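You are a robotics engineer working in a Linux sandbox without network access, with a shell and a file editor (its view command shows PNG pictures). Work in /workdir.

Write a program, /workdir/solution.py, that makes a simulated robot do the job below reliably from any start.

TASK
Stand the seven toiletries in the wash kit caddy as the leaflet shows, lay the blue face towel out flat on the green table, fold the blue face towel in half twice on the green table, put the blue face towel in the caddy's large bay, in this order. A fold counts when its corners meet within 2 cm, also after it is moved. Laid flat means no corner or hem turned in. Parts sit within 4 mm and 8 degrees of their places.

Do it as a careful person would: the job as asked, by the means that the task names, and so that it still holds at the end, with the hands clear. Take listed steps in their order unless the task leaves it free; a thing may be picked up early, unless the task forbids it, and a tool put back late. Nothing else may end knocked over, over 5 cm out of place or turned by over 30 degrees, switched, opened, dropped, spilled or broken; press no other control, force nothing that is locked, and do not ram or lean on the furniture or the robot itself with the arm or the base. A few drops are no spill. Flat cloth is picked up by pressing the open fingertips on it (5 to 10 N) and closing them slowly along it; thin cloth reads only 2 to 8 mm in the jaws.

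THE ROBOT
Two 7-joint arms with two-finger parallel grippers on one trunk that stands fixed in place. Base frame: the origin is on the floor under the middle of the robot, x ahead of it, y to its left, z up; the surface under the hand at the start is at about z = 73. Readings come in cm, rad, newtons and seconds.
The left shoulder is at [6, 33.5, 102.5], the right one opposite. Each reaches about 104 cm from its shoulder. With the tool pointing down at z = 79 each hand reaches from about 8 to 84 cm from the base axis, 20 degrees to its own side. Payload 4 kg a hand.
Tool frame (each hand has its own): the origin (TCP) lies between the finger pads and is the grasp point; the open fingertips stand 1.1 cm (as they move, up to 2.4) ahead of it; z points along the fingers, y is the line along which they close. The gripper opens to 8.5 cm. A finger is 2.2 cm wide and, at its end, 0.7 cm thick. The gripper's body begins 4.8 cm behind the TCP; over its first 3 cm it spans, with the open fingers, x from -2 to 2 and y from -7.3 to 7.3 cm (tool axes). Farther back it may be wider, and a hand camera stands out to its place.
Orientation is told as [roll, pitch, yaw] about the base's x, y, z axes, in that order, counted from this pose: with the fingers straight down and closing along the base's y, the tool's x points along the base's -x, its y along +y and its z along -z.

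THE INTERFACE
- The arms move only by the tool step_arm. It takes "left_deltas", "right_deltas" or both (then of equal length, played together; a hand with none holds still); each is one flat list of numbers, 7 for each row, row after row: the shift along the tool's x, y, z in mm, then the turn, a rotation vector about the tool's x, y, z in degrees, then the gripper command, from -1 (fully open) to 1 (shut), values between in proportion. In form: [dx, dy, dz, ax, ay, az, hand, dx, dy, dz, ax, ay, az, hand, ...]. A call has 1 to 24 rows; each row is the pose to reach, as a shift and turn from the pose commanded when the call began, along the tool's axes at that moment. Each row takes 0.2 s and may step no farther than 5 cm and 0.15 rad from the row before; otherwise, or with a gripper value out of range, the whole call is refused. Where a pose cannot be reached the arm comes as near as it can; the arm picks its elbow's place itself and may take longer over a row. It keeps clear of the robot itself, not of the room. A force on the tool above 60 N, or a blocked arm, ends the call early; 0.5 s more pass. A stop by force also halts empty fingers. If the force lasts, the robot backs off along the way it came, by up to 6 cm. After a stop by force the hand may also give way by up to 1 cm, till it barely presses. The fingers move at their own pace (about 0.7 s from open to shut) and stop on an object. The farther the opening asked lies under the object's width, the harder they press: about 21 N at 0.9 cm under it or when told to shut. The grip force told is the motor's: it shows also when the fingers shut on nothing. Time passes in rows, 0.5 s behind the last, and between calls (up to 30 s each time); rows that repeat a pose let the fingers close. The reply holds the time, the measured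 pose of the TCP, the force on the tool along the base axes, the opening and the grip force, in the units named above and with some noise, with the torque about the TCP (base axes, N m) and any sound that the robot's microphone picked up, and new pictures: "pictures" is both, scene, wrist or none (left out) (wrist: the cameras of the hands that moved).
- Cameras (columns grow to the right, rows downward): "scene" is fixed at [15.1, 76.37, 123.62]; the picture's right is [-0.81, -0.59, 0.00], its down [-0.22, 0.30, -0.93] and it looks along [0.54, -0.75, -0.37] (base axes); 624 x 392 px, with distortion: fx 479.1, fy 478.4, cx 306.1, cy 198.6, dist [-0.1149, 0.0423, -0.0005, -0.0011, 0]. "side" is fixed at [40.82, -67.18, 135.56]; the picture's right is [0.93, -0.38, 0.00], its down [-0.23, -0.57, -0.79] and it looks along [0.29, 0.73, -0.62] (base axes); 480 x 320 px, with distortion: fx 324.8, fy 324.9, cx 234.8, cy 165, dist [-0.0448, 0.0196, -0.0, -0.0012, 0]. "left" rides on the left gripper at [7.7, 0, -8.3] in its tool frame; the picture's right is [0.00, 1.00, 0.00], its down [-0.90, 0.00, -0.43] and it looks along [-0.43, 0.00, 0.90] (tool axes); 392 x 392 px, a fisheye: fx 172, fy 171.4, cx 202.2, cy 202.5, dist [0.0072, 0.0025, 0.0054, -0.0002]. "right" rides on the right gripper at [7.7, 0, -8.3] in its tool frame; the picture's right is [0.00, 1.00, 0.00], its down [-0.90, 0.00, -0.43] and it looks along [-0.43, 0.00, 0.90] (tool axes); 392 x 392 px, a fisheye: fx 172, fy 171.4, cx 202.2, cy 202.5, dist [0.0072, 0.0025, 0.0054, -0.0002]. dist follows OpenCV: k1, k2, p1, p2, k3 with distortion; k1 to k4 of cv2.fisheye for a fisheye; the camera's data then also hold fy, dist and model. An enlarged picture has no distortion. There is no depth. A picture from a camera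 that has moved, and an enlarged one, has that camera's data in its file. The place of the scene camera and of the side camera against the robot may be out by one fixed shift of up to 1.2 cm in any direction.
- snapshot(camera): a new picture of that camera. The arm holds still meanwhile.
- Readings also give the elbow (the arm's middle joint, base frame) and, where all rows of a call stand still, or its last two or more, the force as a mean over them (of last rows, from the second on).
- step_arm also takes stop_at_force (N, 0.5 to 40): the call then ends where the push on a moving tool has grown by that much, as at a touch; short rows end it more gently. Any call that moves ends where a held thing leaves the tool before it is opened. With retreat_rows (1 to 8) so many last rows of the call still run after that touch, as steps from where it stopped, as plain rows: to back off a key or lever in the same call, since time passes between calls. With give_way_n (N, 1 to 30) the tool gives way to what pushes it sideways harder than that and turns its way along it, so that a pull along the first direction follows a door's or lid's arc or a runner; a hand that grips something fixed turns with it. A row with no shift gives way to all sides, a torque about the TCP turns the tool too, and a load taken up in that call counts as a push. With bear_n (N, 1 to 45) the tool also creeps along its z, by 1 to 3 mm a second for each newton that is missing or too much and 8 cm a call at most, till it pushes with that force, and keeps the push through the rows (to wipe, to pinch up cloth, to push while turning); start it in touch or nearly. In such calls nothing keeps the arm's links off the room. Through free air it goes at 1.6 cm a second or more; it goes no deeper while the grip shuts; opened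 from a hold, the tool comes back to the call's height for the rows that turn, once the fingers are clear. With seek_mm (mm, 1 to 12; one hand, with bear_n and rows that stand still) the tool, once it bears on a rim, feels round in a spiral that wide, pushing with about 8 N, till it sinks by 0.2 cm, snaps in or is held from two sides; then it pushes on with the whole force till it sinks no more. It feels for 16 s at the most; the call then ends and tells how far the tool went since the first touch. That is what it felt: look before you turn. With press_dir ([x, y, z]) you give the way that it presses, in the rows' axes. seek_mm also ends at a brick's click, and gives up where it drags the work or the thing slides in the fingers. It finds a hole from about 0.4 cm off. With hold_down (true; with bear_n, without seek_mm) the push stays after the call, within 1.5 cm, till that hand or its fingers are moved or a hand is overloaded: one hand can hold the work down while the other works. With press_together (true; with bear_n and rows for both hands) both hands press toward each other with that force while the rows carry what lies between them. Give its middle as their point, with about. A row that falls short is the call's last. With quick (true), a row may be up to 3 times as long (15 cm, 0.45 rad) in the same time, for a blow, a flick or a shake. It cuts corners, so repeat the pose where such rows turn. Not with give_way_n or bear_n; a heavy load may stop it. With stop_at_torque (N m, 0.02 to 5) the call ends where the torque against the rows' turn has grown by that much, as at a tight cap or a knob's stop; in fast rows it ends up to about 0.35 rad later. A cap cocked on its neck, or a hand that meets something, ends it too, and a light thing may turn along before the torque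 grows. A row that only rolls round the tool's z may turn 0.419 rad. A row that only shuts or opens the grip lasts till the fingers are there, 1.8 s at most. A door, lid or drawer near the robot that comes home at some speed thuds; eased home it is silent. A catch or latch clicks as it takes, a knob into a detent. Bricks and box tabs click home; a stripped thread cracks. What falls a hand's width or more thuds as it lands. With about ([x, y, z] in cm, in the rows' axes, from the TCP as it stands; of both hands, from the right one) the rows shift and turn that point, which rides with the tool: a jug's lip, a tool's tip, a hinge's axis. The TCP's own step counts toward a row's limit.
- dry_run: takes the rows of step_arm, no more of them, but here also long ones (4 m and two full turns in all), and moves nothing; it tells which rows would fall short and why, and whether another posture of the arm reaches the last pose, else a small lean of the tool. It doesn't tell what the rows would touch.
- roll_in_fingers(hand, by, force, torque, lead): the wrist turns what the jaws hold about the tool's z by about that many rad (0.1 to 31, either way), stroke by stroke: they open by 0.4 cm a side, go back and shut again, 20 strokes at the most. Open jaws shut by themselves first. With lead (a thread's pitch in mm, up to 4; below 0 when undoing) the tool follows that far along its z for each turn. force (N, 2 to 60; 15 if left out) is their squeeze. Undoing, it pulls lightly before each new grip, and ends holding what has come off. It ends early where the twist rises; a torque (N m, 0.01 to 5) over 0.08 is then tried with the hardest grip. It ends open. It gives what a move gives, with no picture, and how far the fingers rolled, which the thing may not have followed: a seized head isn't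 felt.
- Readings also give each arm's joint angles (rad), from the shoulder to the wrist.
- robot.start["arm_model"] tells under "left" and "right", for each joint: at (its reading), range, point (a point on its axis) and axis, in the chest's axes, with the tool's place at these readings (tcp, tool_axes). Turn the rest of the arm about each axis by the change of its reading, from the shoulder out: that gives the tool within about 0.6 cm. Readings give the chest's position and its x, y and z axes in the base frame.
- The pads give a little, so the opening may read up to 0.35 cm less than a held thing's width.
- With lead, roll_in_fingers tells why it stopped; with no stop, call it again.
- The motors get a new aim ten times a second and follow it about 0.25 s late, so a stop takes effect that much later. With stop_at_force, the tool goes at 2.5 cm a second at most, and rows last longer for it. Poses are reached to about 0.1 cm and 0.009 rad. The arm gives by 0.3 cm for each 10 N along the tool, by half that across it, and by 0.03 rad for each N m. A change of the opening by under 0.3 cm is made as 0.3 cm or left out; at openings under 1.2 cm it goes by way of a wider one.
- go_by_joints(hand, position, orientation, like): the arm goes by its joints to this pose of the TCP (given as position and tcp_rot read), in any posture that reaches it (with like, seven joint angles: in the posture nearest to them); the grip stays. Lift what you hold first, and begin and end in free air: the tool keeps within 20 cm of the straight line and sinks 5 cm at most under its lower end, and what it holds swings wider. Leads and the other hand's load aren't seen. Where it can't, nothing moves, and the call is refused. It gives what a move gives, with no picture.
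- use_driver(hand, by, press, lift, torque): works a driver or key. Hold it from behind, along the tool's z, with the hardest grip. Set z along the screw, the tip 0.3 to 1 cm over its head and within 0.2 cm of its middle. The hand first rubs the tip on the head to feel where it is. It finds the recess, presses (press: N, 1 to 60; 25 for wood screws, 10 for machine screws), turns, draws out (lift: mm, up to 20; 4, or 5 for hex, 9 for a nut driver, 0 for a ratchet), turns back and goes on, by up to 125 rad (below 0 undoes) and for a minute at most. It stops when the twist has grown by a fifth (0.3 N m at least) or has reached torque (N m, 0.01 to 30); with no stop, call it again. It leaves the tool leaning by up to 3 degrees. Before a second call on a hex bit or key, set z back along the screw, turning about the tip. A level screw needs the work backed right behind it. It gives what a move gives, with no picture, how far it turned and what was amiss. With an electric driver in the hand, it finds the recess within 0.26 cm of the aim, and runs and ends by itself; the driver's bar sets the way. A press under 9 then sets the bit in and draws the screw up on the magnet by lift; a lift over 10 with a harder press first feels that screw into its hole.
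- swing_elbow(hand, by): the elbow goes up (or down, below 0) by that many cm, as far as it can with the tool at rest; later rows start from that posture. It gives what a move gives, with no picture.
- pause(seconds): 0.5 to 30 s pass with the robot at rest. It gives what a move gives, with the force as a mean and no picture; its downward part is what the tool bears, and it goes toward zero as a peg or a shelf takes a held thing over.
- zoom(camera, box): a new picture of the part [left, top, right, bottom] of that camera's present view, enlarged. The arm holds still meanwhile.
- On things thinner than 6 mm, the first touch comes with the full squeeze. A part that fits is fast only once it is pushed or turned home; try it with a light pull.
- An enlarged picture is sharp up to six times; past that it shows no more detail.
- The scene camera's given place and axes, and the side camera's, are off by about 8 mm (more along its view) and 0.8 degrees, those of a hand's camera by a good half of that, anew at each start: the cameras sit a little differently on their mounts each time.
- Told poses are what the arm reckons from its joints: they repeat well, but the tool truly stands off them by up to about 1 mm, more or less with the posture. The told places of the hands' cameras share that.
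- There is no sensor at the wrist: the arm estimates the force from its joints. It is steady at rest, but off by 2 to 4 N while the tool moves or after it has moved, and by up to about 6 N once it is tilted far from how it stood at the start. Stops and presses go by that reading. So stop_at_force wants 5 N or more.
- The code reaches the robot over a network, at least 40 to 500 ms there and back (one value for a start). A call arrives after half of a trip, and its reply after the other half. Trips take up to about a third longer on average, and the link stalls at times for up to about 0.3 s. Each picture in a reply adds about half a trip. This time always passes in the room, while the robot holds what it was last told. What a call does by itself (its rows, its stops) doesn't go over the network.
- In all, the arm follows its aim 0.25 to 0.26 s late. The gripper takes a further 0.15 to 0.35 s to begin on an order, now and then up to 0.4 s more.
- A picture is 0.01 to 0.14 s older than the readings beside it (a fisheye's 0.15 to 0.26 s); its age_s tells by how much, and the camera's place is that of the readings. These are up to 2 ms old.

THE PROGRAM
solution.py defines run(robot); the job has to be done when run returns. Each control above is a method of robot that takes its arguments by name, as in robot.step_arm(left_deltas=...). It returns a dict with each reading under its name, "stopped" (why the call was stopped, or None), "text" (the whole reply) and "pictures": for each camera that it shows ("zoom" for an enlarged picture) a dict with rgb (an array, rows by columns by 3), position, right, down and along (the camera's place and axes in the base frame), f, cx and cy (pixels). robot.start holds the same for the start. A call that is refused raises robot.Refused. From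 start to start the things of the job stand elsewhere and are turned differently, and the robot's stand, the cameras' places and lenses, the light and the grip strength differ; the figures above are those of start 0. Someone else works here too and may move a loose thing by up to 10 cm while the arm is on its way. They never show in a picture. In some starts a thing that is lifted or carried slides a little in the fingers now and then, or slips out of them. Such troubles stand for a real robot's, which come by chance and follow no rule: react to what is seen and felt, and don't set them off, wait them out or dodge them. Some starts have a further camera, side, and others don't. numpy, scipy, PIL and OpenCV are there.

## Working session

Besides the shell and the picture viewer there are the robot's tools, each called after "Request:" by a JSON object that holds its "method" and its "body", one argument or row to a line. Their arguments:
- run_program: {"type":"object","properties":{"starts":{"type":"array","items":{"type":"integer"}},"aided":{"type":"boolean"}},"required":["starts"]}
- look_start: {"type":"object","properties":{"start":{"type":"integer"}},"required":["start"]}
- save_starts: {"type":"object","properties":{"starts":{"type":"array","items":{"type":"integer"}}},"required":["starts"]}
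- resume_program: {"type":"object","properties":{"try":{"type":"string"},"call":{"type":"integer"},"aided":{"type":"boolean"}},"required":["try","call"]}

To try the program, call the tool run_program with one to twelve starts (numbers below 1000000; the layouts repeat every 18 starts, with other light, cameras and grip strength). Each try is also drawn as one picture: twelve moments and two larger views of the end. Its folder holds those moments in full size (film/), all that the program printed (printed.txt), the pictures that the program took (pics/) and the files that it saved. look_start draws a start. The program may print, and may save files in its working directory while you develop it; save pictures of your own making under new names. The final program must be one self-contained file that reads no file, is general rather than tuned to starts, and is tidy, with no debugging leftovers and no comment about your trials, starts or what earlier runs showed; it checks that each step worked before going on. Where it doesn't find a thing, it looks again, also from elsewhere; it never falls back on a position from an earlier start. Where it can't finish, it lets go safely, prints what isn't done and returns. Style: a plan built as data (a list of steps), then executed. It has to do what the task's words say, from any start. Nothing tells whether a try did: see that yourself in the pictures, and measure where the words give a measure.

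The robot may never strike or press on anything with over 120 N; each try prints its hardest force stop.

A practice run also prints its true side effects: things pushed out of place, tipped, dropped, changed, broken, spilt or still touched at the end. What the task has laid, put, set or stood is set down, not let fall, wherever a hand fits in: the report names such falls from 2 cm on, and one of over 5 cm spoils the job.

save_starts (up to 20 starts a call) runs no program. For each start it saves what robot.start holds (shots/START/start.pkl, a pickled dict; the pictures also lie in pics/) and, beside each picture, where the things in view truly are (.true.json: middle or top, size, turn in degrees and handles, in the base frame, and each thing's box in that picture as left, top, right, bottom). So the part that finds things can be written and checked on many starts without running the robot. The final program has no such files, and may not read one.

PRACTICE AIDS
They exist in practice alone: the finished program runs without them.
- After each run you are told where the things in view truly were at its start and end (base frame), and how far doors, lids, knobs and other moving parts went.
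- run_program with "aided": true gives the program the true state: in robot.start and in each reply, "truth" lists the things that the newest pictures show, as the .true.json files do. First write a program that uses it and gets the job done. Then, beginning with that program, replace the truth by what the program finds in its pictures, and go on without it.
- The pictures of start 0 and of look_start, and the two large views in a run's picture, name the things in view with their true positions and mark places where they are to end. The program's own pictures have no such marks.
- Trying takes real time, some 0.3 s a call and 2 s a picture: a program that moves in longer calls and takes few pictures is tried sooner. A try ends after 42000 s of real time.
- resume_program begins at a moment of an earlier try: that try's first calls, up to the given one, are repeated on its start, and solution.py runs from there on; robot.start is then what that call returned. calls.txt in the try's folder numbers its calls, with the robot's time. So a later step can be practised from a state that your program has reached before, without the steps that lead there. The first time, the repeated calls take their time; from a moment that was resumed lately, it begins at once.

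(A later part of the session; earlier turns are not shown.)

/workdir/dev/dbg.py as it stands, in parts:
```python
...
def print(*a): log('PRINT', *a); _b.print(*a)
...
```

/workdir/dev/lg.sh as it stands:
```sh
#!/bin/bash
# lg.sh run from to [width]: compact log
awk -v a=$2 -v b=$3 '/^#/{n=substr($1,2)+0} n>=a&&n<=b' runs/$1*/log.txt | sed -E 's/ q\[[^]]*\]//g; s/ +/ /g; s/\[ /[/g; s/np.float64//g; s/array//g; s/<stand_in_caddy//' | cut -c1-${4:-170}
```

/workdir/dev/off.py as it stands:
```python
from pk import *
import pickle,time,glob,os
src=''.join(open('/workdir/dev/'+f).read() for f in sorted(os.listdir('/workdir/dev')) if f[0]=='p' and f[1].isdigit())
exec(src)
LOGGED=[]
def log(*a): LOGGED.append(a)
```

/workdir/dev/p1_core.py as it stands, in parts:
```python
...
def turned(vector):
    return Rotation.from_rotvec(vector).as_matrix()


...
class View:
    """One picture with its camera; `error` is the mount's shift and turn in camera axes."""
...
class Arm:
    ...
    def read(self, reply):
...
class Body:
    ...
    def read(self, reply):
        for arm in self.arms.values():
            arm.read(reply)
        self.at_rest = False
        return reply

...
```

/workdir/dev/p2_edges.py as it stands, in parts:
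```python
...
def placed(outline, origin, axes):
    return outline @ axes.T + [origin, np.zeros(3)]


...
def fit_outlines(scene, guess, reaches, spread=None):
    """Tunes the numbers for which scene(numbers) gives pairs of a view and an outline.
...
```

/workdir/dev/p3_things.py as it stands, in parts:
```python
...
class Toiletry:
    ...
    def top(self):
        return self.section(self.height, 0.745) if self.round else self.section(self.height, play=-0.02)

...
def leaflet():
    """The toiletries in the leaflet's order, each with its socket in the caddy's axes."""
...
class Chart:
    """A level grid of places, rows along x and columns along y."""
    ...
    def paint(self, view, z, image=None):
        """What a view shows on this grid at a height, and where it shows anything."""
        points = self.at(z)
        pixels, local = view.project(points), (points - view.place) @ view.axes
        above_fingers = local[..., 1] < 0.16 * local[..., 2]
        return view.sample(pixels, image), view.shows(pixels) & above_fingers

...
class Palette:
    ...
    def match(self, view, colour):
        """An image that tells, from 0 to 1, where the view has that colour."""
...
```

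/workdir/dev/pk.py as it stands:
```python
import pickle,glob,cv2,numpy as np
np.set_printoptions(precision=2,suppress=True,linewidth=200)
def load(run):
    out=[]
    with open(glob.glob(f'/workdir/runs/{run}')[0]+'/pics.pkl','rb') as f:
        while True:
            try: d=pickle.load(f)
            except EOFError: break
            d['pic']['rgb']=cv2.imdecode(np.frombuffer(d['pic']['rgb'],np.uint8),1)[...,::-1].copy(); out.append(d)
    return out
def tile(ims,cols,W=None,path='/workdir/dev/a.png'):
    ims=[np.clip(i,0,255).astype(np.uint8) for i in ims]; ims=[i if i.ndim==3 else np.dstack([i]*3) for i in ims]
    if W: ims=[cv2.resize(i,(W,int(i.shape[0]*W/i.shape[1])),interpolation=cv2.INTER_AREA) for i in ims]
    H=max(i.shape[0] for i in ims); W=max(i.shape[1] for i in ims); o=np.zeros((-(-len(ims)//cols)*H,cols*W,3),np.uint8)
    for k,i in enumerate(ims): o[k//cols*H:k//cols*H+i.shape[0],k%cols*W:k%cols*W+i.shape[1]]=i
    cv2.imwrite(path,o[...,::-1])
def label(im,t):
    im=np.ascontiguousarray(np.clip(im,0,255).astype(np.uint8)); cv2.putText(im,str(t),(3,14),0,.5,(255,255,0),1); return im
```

```bash
cd /workdir; dev/lg.sh 009_start115 60 80 150; cd dev; python3 - <<'E'
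from pk import *
ims=[]
for s,n in ((109,244),(112,197),(112,240),(113,236),(116,234),(118,226)):
    d=[d for d in load(f'009_start{s}') if d['n']==n][0]; ims.append(label(d['pic']['rgb'],s))
D=load('009_start115')
for d in D:
    if d['n']>=50: ims.append(label(d['pic']['rgb'],d['n']))
tile(ims,6,260)
E
```

```text
#60 105s step lower<insert R[46.38 -15.42 80.86][0 0 90] F[0 0 2] w2.76 g40
entered [0.01 -0.03 -0.67] [0.5 -0.2 1.5]
#61 106s step lower<insert R[46.35 -15.37 79.53][0 0 90] F[0 1 5] w2.76 g40
#62 109s step grip<release<insert R[46.32 -15.38 79.53][0 0 90] F[0 1 2] w3.56 g0
#63 110s step release<insert R[46.39 -15.42 85.91][0 0 90] F[0 1 0] w3.56 g0
#64 112s step rise<go<look_down_on<is_stowed R[46.32 -15.42 90.75][0 0 90] F[0 0 1] w3.56 g0
#65 113s step go<look_down_on<is_stowed R[46.49 -7.62 90.66][0 0 90] F[0 -1 -1] w3.56 g0
#67 114s zoom look_down_on<is_stowed
fit_standing shampoo bottle [48.28 -14. 0. ] 0.28
stowed shampoo bottle False [-0.02 0.02]
TROUBLE the shampoo bottle does not stand in its socket
#68 114s zoom 
#69 116s step grip R[46.46 -7.66 90.63][0 0 90] F[0 0 -1] w4.35 g0
#70 117s step go<look_down_on<is_stowed R[46.47 -7.65 90.74][0 0 90] F[0 0 -1] w4.35 g0
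#72 118s zoom look_down_on<is_stowed
fit_standing shampoo bottle [48.32 -13.99 0. ] 0.28
stowed shampoo bottle False [-0.02 0.02]
#73 119s step rise<go<survey<find_toiletries<locate R[46.43 -7.62 93.04][0 0 89] F[0 -1 1] w4.35 g0
#74 120s step rise<go<survey<find_toiletries<locate R[46.39 -7.58 95. ][0 0 90] F[-1 2 0] w4.35 g0
#75 132s go_b swing<go<survey<find_toiletries<locate R[39.23 -43.66 105.46][0 0 -90] F[0 1 0] w4.35 g0
#76 133s step go<survey<find_toiletries<locate R[39.11 -43.69 105.55][0 0 -90] F[1 0 0] w4.35 g0
#78 134s zoom survey<find_toiletries<locate
#79 137s step go<survey<find_toiletries<locate R[35.89 -25.68 105.61][0 0 -90] F[0 1 1] w4.35 g0
```

View /workdir/dev/a.png

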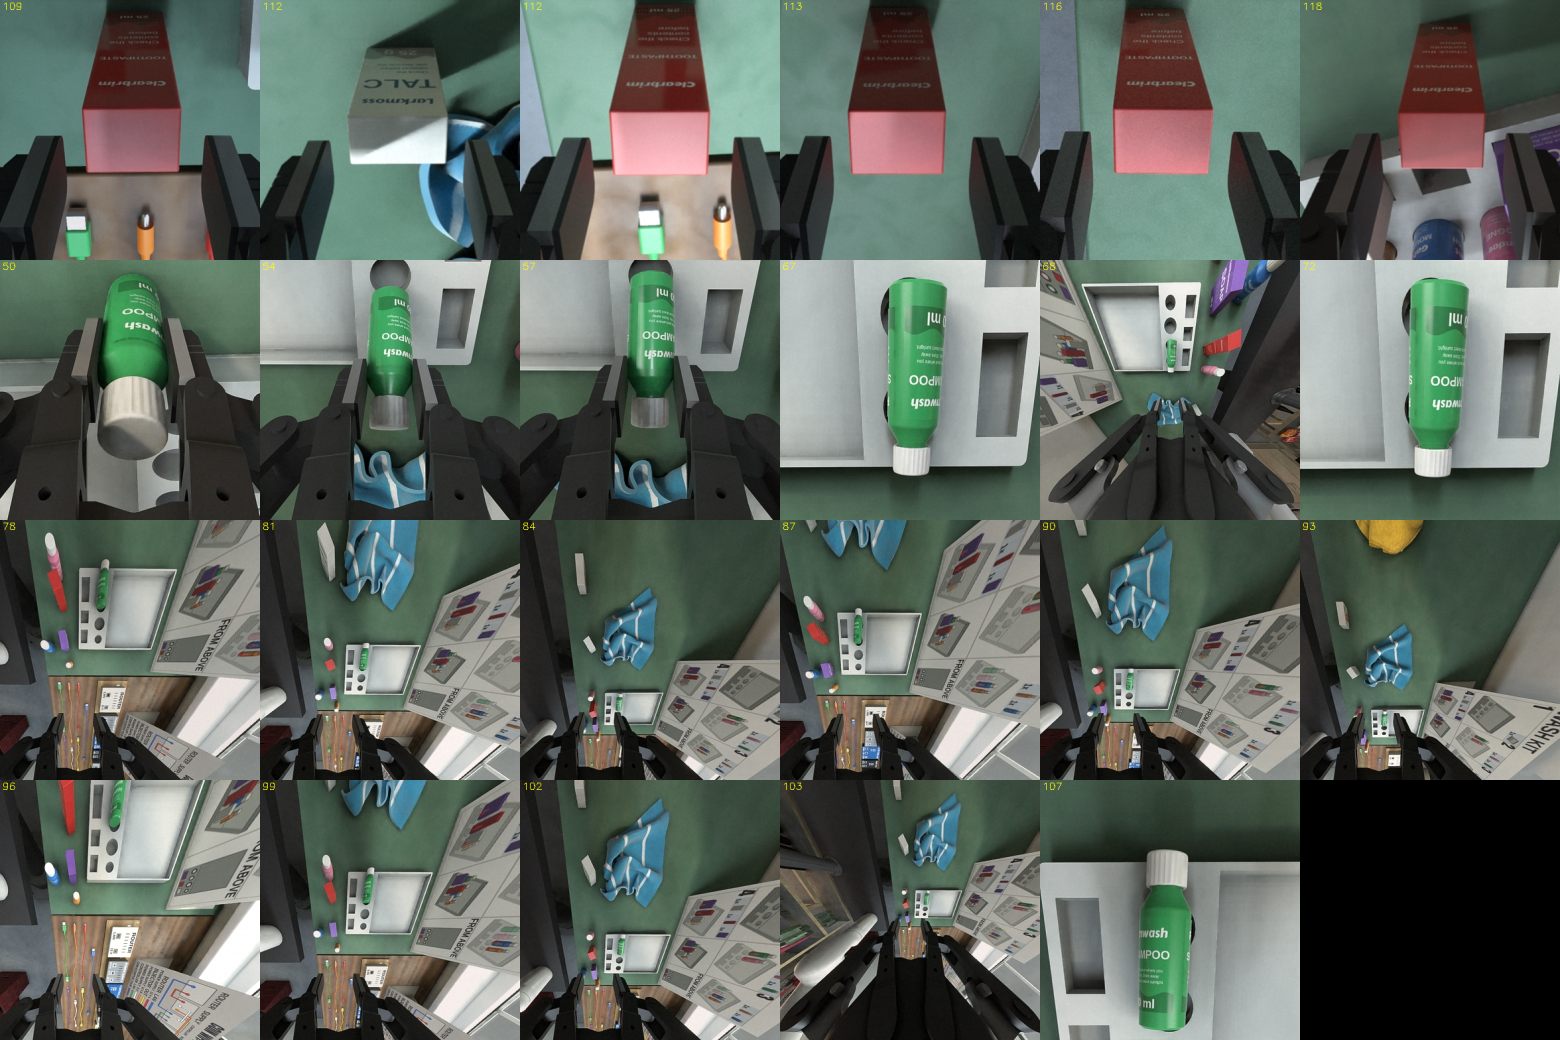

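```bash
cd /workdir/dev; python3 - <<'E'
from pk import *
D=load('009_start115')
for d in D:
    if d['n'] in (44,50,54,57,67):
        t=d['truth'].get('shampoo bottle') or [v for k,v in d['truth'].items() if 'shampoo' in k][0]
        print(d['n'],{k:v for k,v in t.items() if k not in('box',)}, d['read']['right_position'])
print(list(d['truth']))
print(d['truth']['wash kit caddy'] if 'wash kit caddy' in d['truth'] else '')
E
ls ../runs/009_start115 ../runs/009_start115/film; sed -n 48,56p ../runs/009_start115/calls.txt | cut -c1-400; grep -h "slide \|SLID" ../runs/009*/log.txt | awk '{print}' | sort -k6 | awk '{s=$(NF-1); if (s<0.75) print}' | head -40
```

```text
44 {'name': 'shampoo bottle', 'centre': [49.2, -36.3, 77.4], 'size': [2.8, 2.8, 8.8], 'yaw': -49.0, 'tilt': 0, 'foot_top_z': [73.0, 81.8]} [49.14, -36.31, 85.05]
50 {'name': 'shampoo bottle', 'centre': [49.1, -36.3, 77.4], 'size': [2.8, 2.8, 8.8], 'yaw': -49.0, 'tilt': 1, 'foot_top_z': [73.0, 81.9]} [49.08, -36.27, 79.13]
54 {'name': 'shampoo bottle', 'centre': [46.4, -16.0, 79.8], 'size': [2.8, 2.8, 8.8], 'yaw': -40.0, 'tilt': 34, 'foot_top_z': [75.0, 84.5]} [46.39, -15.46, 83.46]
57 {'name': 'shampoo bottle', 'centre': [46.4, -16.3, 78.8], 'size': [2.8, 2.8, 8.8], 'yaw': -33.0, 'tilt': 51, 'foot_top_z': [74.5, 83.1]} [46.34, -15.43, 82.13]
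67 {'name': 'shampoo bottle', 'centre': [46.1, -16.3, 76.7], 'size': [2.8, 2.8, 8.8], 'yaw': 3.0, 'tilt': 94, 'foot_top_z': [74.5, 79.0]} [46.46, -7.66, 90.64]
['wash kit caddy', 'shampoo bottle', 'cologne bottle', 'mouthwash bottle', 'lotion bottle', 'soap box', 'toothpaste box', 'talc box', 'blue face towel', 'green table', "caddy's large bay", 'red plug', 'price block', 'orange plug', 'green plug', 'blue plug', 'yellow t-shirt', 'wash kit leaflet', 'folded yellow t-shirt', 'red dish', 'red lead']
{'name': 'wash kit caddy', 'centre': [53.3, -21.9, 74.2], 'size': [19.8, 28.2, 2.4], 'yaw': -90.0, 'tilt': 0, 'foot_top_z': [73.0, 75.4]}
../runs/009_start115:
calls.txt
film
film.png
log.txt
pics
pics.pkl
printed.txt
solution.py

../runs/009_start115/film:
00_0s.png
01_12s.png
02_25s.png
03_47s.png
04_62s.png
05_80s.png
06_95s.png
07_106s.png
08_119s.png
09_141s.png
10_162s.png
11_178s.png
48 89.3 s step_arm
49 90.5 s pause
50 90.7 s zoom
51 94.6 s step_arm
52 95.5 s step_arm
53 96.7 s pause
54 96.9 s zoom
55 98.7 s step_arm
56 99.9 s pause
SLID [ 0.04 -0.01  6.15]
SLID [-0.    0.05  5.05]
SLID [-0.02  0.01  5.16]
SLID [-0.04 -0.03  6.05]
SLID [-0.06 -0.05  5.14]
SLID [-0.13  0.01  4.46]
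SLID [-0.15  0.03  6.41]
SLID [-0.48  0.01  6.13]
SLID [0.03 0.01 5.07]
SLID [0.04 0.01 4.91]
SLID [0.1  0.04 4.51]
slide [0.14 0.   2.81] 0.22 -0.01
slide [-0.05  0.2   0.  ] 0.1 0.04
slide [ 0.69  0.69 -1.43] 0.33 0.04
slide [ 0.36  1.36 -2.52] 0.33 0.06
slide [0.   0.04 0.  ] 0.53 0.51
slide [-0.04  0.    0.  ] 0.59 0.52
slide [ 0.05 -0.07 -0.11] 0.59 0.56
slide [-0.05  0.05  0.29] 0.67 0.64
slide [-0.01  0.05 -0.17] 0.7 0.65
slide [ 0.07 -0.12 -0.63] 0.68 0.59
slide [0.02 0.03 0.  ] 0.69 0.59
slide [-0.01  0.01  0.  ] 0.69 0.68
slide [0.   0.03 0.17] 0.73 0.7
slide [0.03 0.03 0.  ] 0.74 0.54
```

```bash
cd /workdir
cd dev; cat > t10.py <<'E'
from off import *
import sys
ims=[]
for run in sorted(glob.glob('../runs/00[89]_*')):
    s=int(run.split('start')[1]); 
    if run.split('/')[-1][:3]=='008' and s not in (3,6,15): continue
    D=load(run.split('/')[-1]); d=[d for d in D if d['by'].startswith('survey')][2]
    v=View(d['pic'],d['err']['right']); t=d['truth']['blue face towel']; c=np.array(t['own_corners'])
    m=c[:,:2].mean(0); ch=Chart(m-19,m+19,0.1); im=ch.paint(v,73.4)[0].astype(np.uint8).copy()
    for i,p in enumerate(c):
        q=((p[:2]-ch.low)/ch.cell)[::-1].astype(int); cv2.circle(im,tuple(map(int,q)),5,(255,0,0),1); 
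    ims.append(label(im[::-1,::-1],f'{s%18} z'+' '.join(f'{z-73:.1f}' for z in c[:,2])))
tile(ims,5,310)
E
python3 t10.py
```

```text
Traceback (most recent call last):
  File "/workdir/dev/t10.py", line 7, in <module>
    D=load(run.split('/')[-1]); d=[d for d in D if d['by'].startswith('survey')][2]
                                  ~~~~~~~~~~~~~~~~~~~~~~~~~~~~~~~~~~~~~~~~~~~~~~^^^
IndexError: list index out of range
```

View /workdir/dev/a.png

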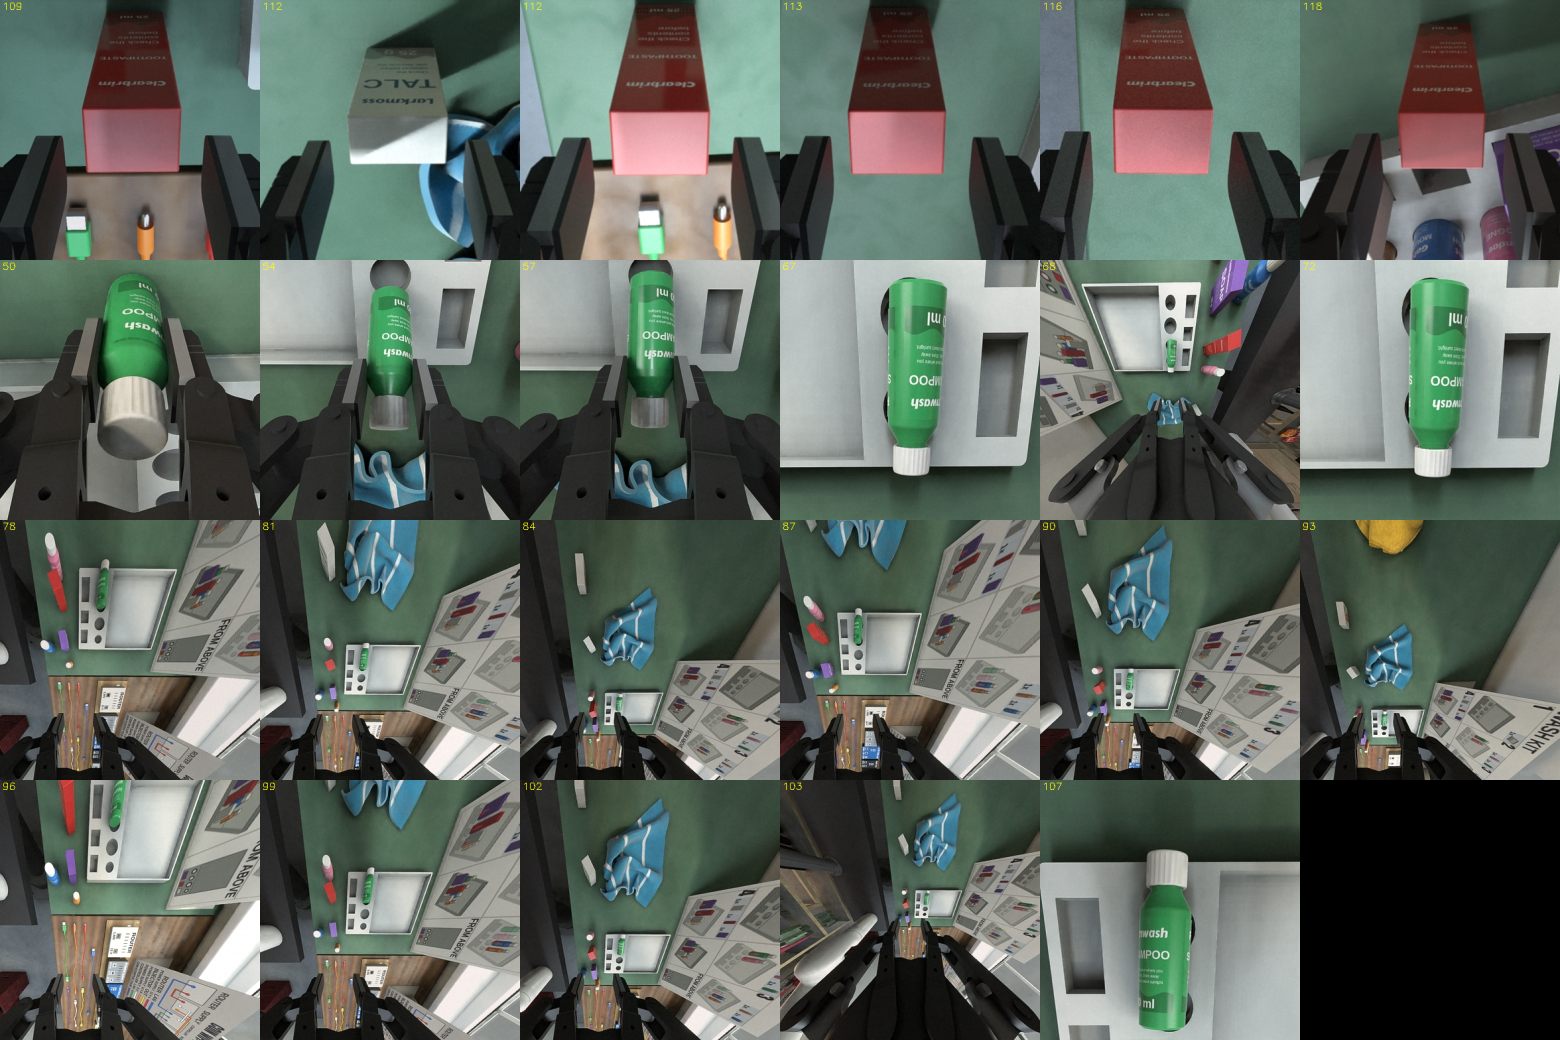

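```bash
cd /workdir/dev; sed -i "s/d\['by'\].startswith('survey')/'survey' in d['by']/" t10.py; sed -i "s/^tile(ims,5,310)/tile(ims,5,280)/" t10.py; python3 t10.py && echo ok
```

```text
ok
```

View /workdir/dev/a.png

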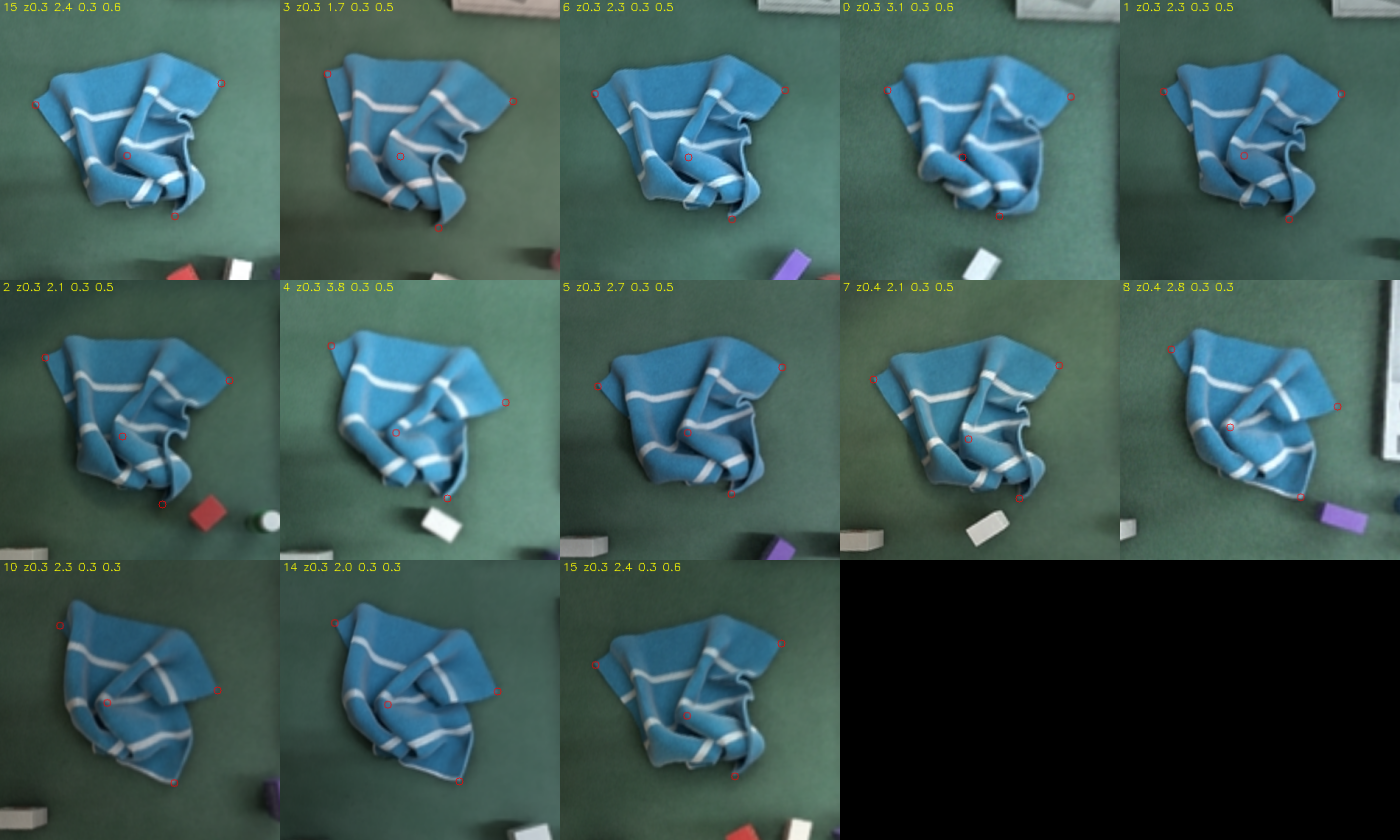

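```bash
cd /workdir/dev; cat > t11.py <<'E'
from off import *
res=[]
for run in sorted(glob.glob('../runs/009_*')):
    D=load(run.split('/')[-1]); L=open(run+'/log.txt').read().split('\n'); last=None; info={}
    import re
    for l in L:
        if l.startswith('fit_standing'): 
            m=re.match(r'fit_standing (\w+ \w+) \[(.*)\]',l); last=(m[1],np.array(m[2].split(),float))
        m=re.match(r'#(\d+) \d+s zoom pick',l)
        if m: info[int(m[1])]=last
    for d in D:
        if d['n'] in info:
            name,f=info[d['n']]; th=[t for t in leaflet() if t.name==name][0]; v=View(d['pic'],d['err']['right']); o=[]
            for off in ((0,0),(1,0),(0,1),(-1.5,-1.5),(3,0)):
                g=f+[*off,0]
                p,share=fit_outlines(lambda p:[(v,placed(th.top(),[p[0],p[1],73],turned([0,0,g[2]])))],g[:2],(0.3,0.12),spread=(1,1))
                o.append(share)
                if off==(0,0): sh=np.linalg.norm(p-g[:2])
            res.append((name,sh,*o))
for n in sorted(set(r[0] for r in res)):
    a=np.array([r[1:] for r in res if r[0]==n]); print(n,'shift',a[:,0].max().round(2),'true',np.sort(a[:,1])[:4],'false max',a[:,2:].max(0))
E
python3 t11.py
```

```text
cologne bottle shift 0.1 true [0.66 0.72 0.75 0.78] false max [0.41 0.28 0.28 0.47]
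lotion bottle shift 0.08 true [0.66 0.72 0.72 0.75] false max [0.31 0.31 0.28 0.37]
mouthwash bottle shift 0.13 true [0.69 0.72 0.72 0.81] false max [0.25 0.25 0.28 0.35]
shampoo bottle shift 0.06 true [0.62 0.66 0.69 0.69] false max [0.56 0.34 0.41 0.36]
soap box shift 0.06 true [0.75 0.81 0.88 0.94] false max [0.62 0.69 0.3  0.39]
talc box shift 0.06 true [0.78 0.94 1.   1.  ] false max [0.56 0.59 0.38 0.31]
toothpaste box shift 0.1 true [0.56 0.59 0.69 0.75] false max [0.59 0.62 0.38 0.53]
```

```bash
cd /workdir/dev; cat > t12.py <<'E'
from pk import *
import sys
for run in sorted(glob.glob('../runs/'+sys.argv[1]+'_*')):
    D=[]
    with open(run+'/pics.pkl','rb') as f:
        while True:
            try: d=pickle.load(f); d.pop('pic'); D.append(d)
            except EOFError: break
    ev=[]
    for a,b in zip(D,D[1:]):
        for k,t in b['truth'].items():
            u=a['truth'].get(k)
            if u and 'centre' in t and 'centre' in u and 'towel' not in k:
                p,q=np.array(u['centre']),np.array(t['centre'])
                if np.linalg.norm(p-q)>0.5 and 'insert' not in b['by'] and not ('stowed' in b['by'] and 'insert' in a['by']): ev.append((k,b['n'],b['by'][:25],tuple(map(float,np.round(q-p,1)))))
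    print(run[-8:],sum('survey' in d['by'] for d in D)//3,ev)
E
python3 t12.py 009; python3 t12.py 008; grep -n "slide \[ 0.69\|slide \[ 0.36" ../runs/009*/log.txt; grep -c SLID ../runs/009*/log.txt | tr '\n' ' '
```

```text
start108 1 []
start109 2 []
start110 1 []
start112 3 []
start113 2 [('folded yellow t-shirt', 8, '_note<find_caddy', (0.8, 0.6, -2.1)), ('folded yellow t-shirt', 160, '_note<look_down_on<locate', (0.8, 0.6, -2.1))]
start115 4 [('folded yellow t-shirt', 7, '_note<find_caddy', (0.8, 0.6, -2.1)), ('folded yellow t-shirt', 84, '_note<survey<find_toiletr', (0.8, 0.6, -2.1))]
start116 2 [('folded yellow t-shirt', 7, '_note<find_caddy', (0.8, 0.6, -2.1)), ('folded yellow t-shirt', 100, '_note<look_down_on<locate', (0.8, 0.6, -2.1)), ('folded yellow t-shirt', 162, '_note<look_down_on<pick', (-0.8, -0.6, 2.1)), ('folded yellow t-shirt', 165, '_note<pick', (0.8, 0.6, -2.1)), ('folded yellow t-shirt', 169, '_note<picture<__init__<pi', (-0.8, -0.6, 2.1)), ('folded yellow t-shirt', 250, '_note<survey<find_toiletr', (0.8, 0.6, -2.1))]
start118 2 []
start122 1 [('folded yellow t-shirt', 33, '_note<survey<find_toiletr', (0.8, 0.8, 2.1)), ('folded yellow t-shirt', 192, '_note<look_down_on<locate', (0.8, 0.6, -2.1)), ('folded yellow t-shirt', 228, '_note<look_down_on<pick', (-0.8, -0.6, 2.1))]
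start123 1 []
8_start0 11 [('lotion bottle', 116, '_note<look<view_from<surv', (-0.5, 0.0, -3.6)), ('soap box', 154, '_note<look<view_from<surv', (-4.6, -0.1, -4.8))]
_start15 8 [('talc box', 176, '_note<look', (7.7, -25.5, 0.4)), ('wash kit leaflet', 186, '_note<look<view_from<look', (0.5, 0.1, 0.0)), ('toothpaste box', 244, '_note<look<view_from<surv', (0.0, 0.0, -2.6))]
8_start3 6 [('folded yellow t-shirt', 6, '_note<look<view_from<find', (0.8, 0.6, -2.1)), ('folded yellow t-shirt', 44, '_note<look<view_from<look', (-0.8, -0.6, 2.1)), ('folded yellow t-shirt', 46, '_note<look<view_from<look', (0.8, 0.6, -2.1)), ('folded yellow t-shirt', 88, '_note<look<view_from<surv', (0.8, 0.6, -2.1)), ('folded yellow t-shirt', 91, '_note<look<view_from<look', (-0.8, -0.6, 2.1)), ('folded yellow t-shirt', 129, '_note<look<view_from<surv', (0.8, 0.6, -2.1)), ('folded yellow t-shirt', 170, '_note<look<view_from<look', (0.8, 0.6, -2.1)), ('toothpaste box', 215, '_note<look<view_from<surv', (0.1, 0.0, -3.7)), ('folded yellow t-shirt', 223, '_note<look<view_from<look', (-0.8, -0.6, 2.1)), ('folded yellow t-shirt', 231, '_note<look<view_from<surv', (0.8, 0.6, -2.1)), ('folded yellow t-shirt', 235, '_note<look<view_from<look', (-0.8, -0.6, 2.1)), ('folded yellow t-shirt', 243, '_note<look<view_from<surv', (0.8, 0.6, -2.1)), ('folded yellow t-shirt', 247, '_note<look<view_from<look', (-0.8, -0.6, 2.1))]
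8_start6 1 [('folded yellow t-shirt', 6, '_note<look<view_from<find', (-0.8, -0.8, -2.1)), ('folded yellow t-shirt', 45, '_note<look<view_from<look', (0.0, 0.2, 4.2)), ('folded yellow t-shirt', 142, '_note<look<pick<stand_in_', (0.8, 0.6, -2.1)), ('folded yellow t-shirt', 197, '_note<look<pick<stand_in_', (-0.8, -0.6, 2.1))]
8_start7 13 [('folded yellow t-shirt', 6, '_note<look<view_from<find', (0.8, 0.6, -2.1)), ('lotion bottle', 140, '_note<look<view_from<surv', (0.0, 0.0, -2.5)), ('talc box', 214, '_note<look<view_from<surv', (0.0, 0.0, -2.5)), ('wash kit leaflet', 222, '_note<look<view_from<look', (0.8, 0.3, 0.0)), ('folded yellow t-shirt', 222, '_note<look<view_from<look', (-0.8, -0.6, 2.1)), ('folded yellow t-shirt', 224, '_note<look<view_from<look', (0.8, 0.6, -2.1)), ('wash kit leaflet', 233, '_note<look<view_from<look', (0.7, 0.1, 0.0)), ('folded yellow t-shirt', 233, '_note<look<view_from<look', (-0.8, -0.6, 2.1)), ('folded yellow t-shirt', 235, '_note<look<view_from<look', (0.8, 0.6, -2.1)), ('toothpaste box', 275, '_note<look<view_from<surv', (0.1, 0.0, -3.7)), ('folded yellow t-shirt', 289, '_note<look<view_from<look', (-0.8, -0.6, 2.1)), ('folded yellow t-shirt', 295, '_note<look<view_from<surv', (0.8, 0.6, -2.1))]
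8_start9 7 [('talc box', 210, '_note<look<view_from<surv', (0.0, 0.0, -2.5))]
../runs/009_start109/log.txt:136:slide [ 0.36  1.36 -2.52] 0.33 0.06
../runs/009_start109/log.txt:140:slide [ 0.69  0.69 -1.43] 0.33 0.04
../runs/009_start108/log.txt:3 ../runs/009_start109/log.txt:1 ../runs/009_start110/log.txt:2 ../runs/009_start112/log.txt:2 ../runs/009_start113/log.txt:1 ../runs/009_start115/log.txt:0 ../runs/009_start116/log.txt:3 ../runs/009_start118/log.txt:0 ../runs/009_start122/log.txt:1 ../runs/009_start123/log.txt:2 
```

```bash
cd /workdir/dev; sed -n 128,150p ../runs/009_start109/log.txt | sed -E 's/ q\[[^]]*\]//g; s/ +/ /g' | cut -c1-130; python3 - <<'E'
from pk import *
D=load('009_start109'); ims=[]
for d in D:
    if 108<=d['n']<=135 and 'picture' in d['by']:
        print(d['n'],[(k,t['centre'],t['tilt']) for k,t in d['truth'].items() if 'mouth' in k], d['read']['right_position']); ims.append(label(d['pic']['rgb'],d['n']))
tile(ims,4,300)
E
```

```text
#107 156s step pick R[ 32.64 -29.9 78.07][ 0 0 111] F[0 2 1] w4.32 g0
#108 158s step grip<pick R[ 32.66 -29.86 78.11][ 0 0 111] F[1 1 2] w3.2 g11
#110 159s zoom picture<__init__<pick
gripped [0.04 0.05 5.11] True
carry 77.3 [ 38.15 -28.77]
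#111 163s step carry<insert R[ 51.71 -27.67 82.33][ 0 0 92] F[-1 1 0] w3.24 g12
#112 164s step insert R[ 51.67 -27.5 82.42][ 0 0 92] F[ 0 1 -1] w3.24 g12
#114 165s zoom picture<insert
slide [ 0.36 1.36 -2.52] 0.33 0.06
caddy [ 0. -0. -0.] 0.91 100
#115 166s step insert R[ 51.68 -27.57 81.1 ][-1 0 92] F[0 1 0] w3.24 g12
#117 168s zoom picture<insert
slide [ 0.69 0.69 -1.43] 0.33 0.04
caddy [ 0.03 -0.02 -0. ] 0.93 91
#118 169s step settle<insert R[ 51.73 -27.57 80.83][ 0 0 92] F[ 0 1 -2] w3.24 g12
#119 170s step settle<insert R[ 51.73 -27.56 80.82][ 0 0 92] F[ 1 1 -2] w3.24 g12
#120 171s step settle<insert R[ 51.72 -27.62 80.82][ 0 0 92] F[ 1 2 -1] w3.24 g12
#121 173s step lower<insert R[ 51.66 -27.57 80.35][ 0 0 92] F[ 0 1 -1] w3.24 g12 STOP stopped in row 7 (right hand): the force on 
SEEK [-0.05 0.02 -0.16] [ 0.3 1.1 -0.8]
#122 190s step insert R[ 51.55 -27.87 79.58][ 0 0 93] F[2 3 8] w3.24 g12
entered [-0.14 -0.29 -0.93] [2.2 3.3 8.3]
#123 192s step lower<insert R[ 51.57 -27.96 78.6 ][ 0 0 93] F[ 2 2 10] w3.2 g12
#124 194s step grip<release<insert R[ 51.55 -27.99 78.58][ 0 0 92] F[1 1 0] w4.03 g0
110 [('mouthwash bottle', [32.7, -29.9, 76.9], 0)] [32.66, -29.86, 78.11]
114 [('mouthwash bottle', [51.6, -27.7, 79.4], 3)] [51.68, -27.51, 82.42]
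117 [('mouthwash bottle', [51.7, -27.7, 78.1], 3)] [51.68, -27.58, 81.07]
```

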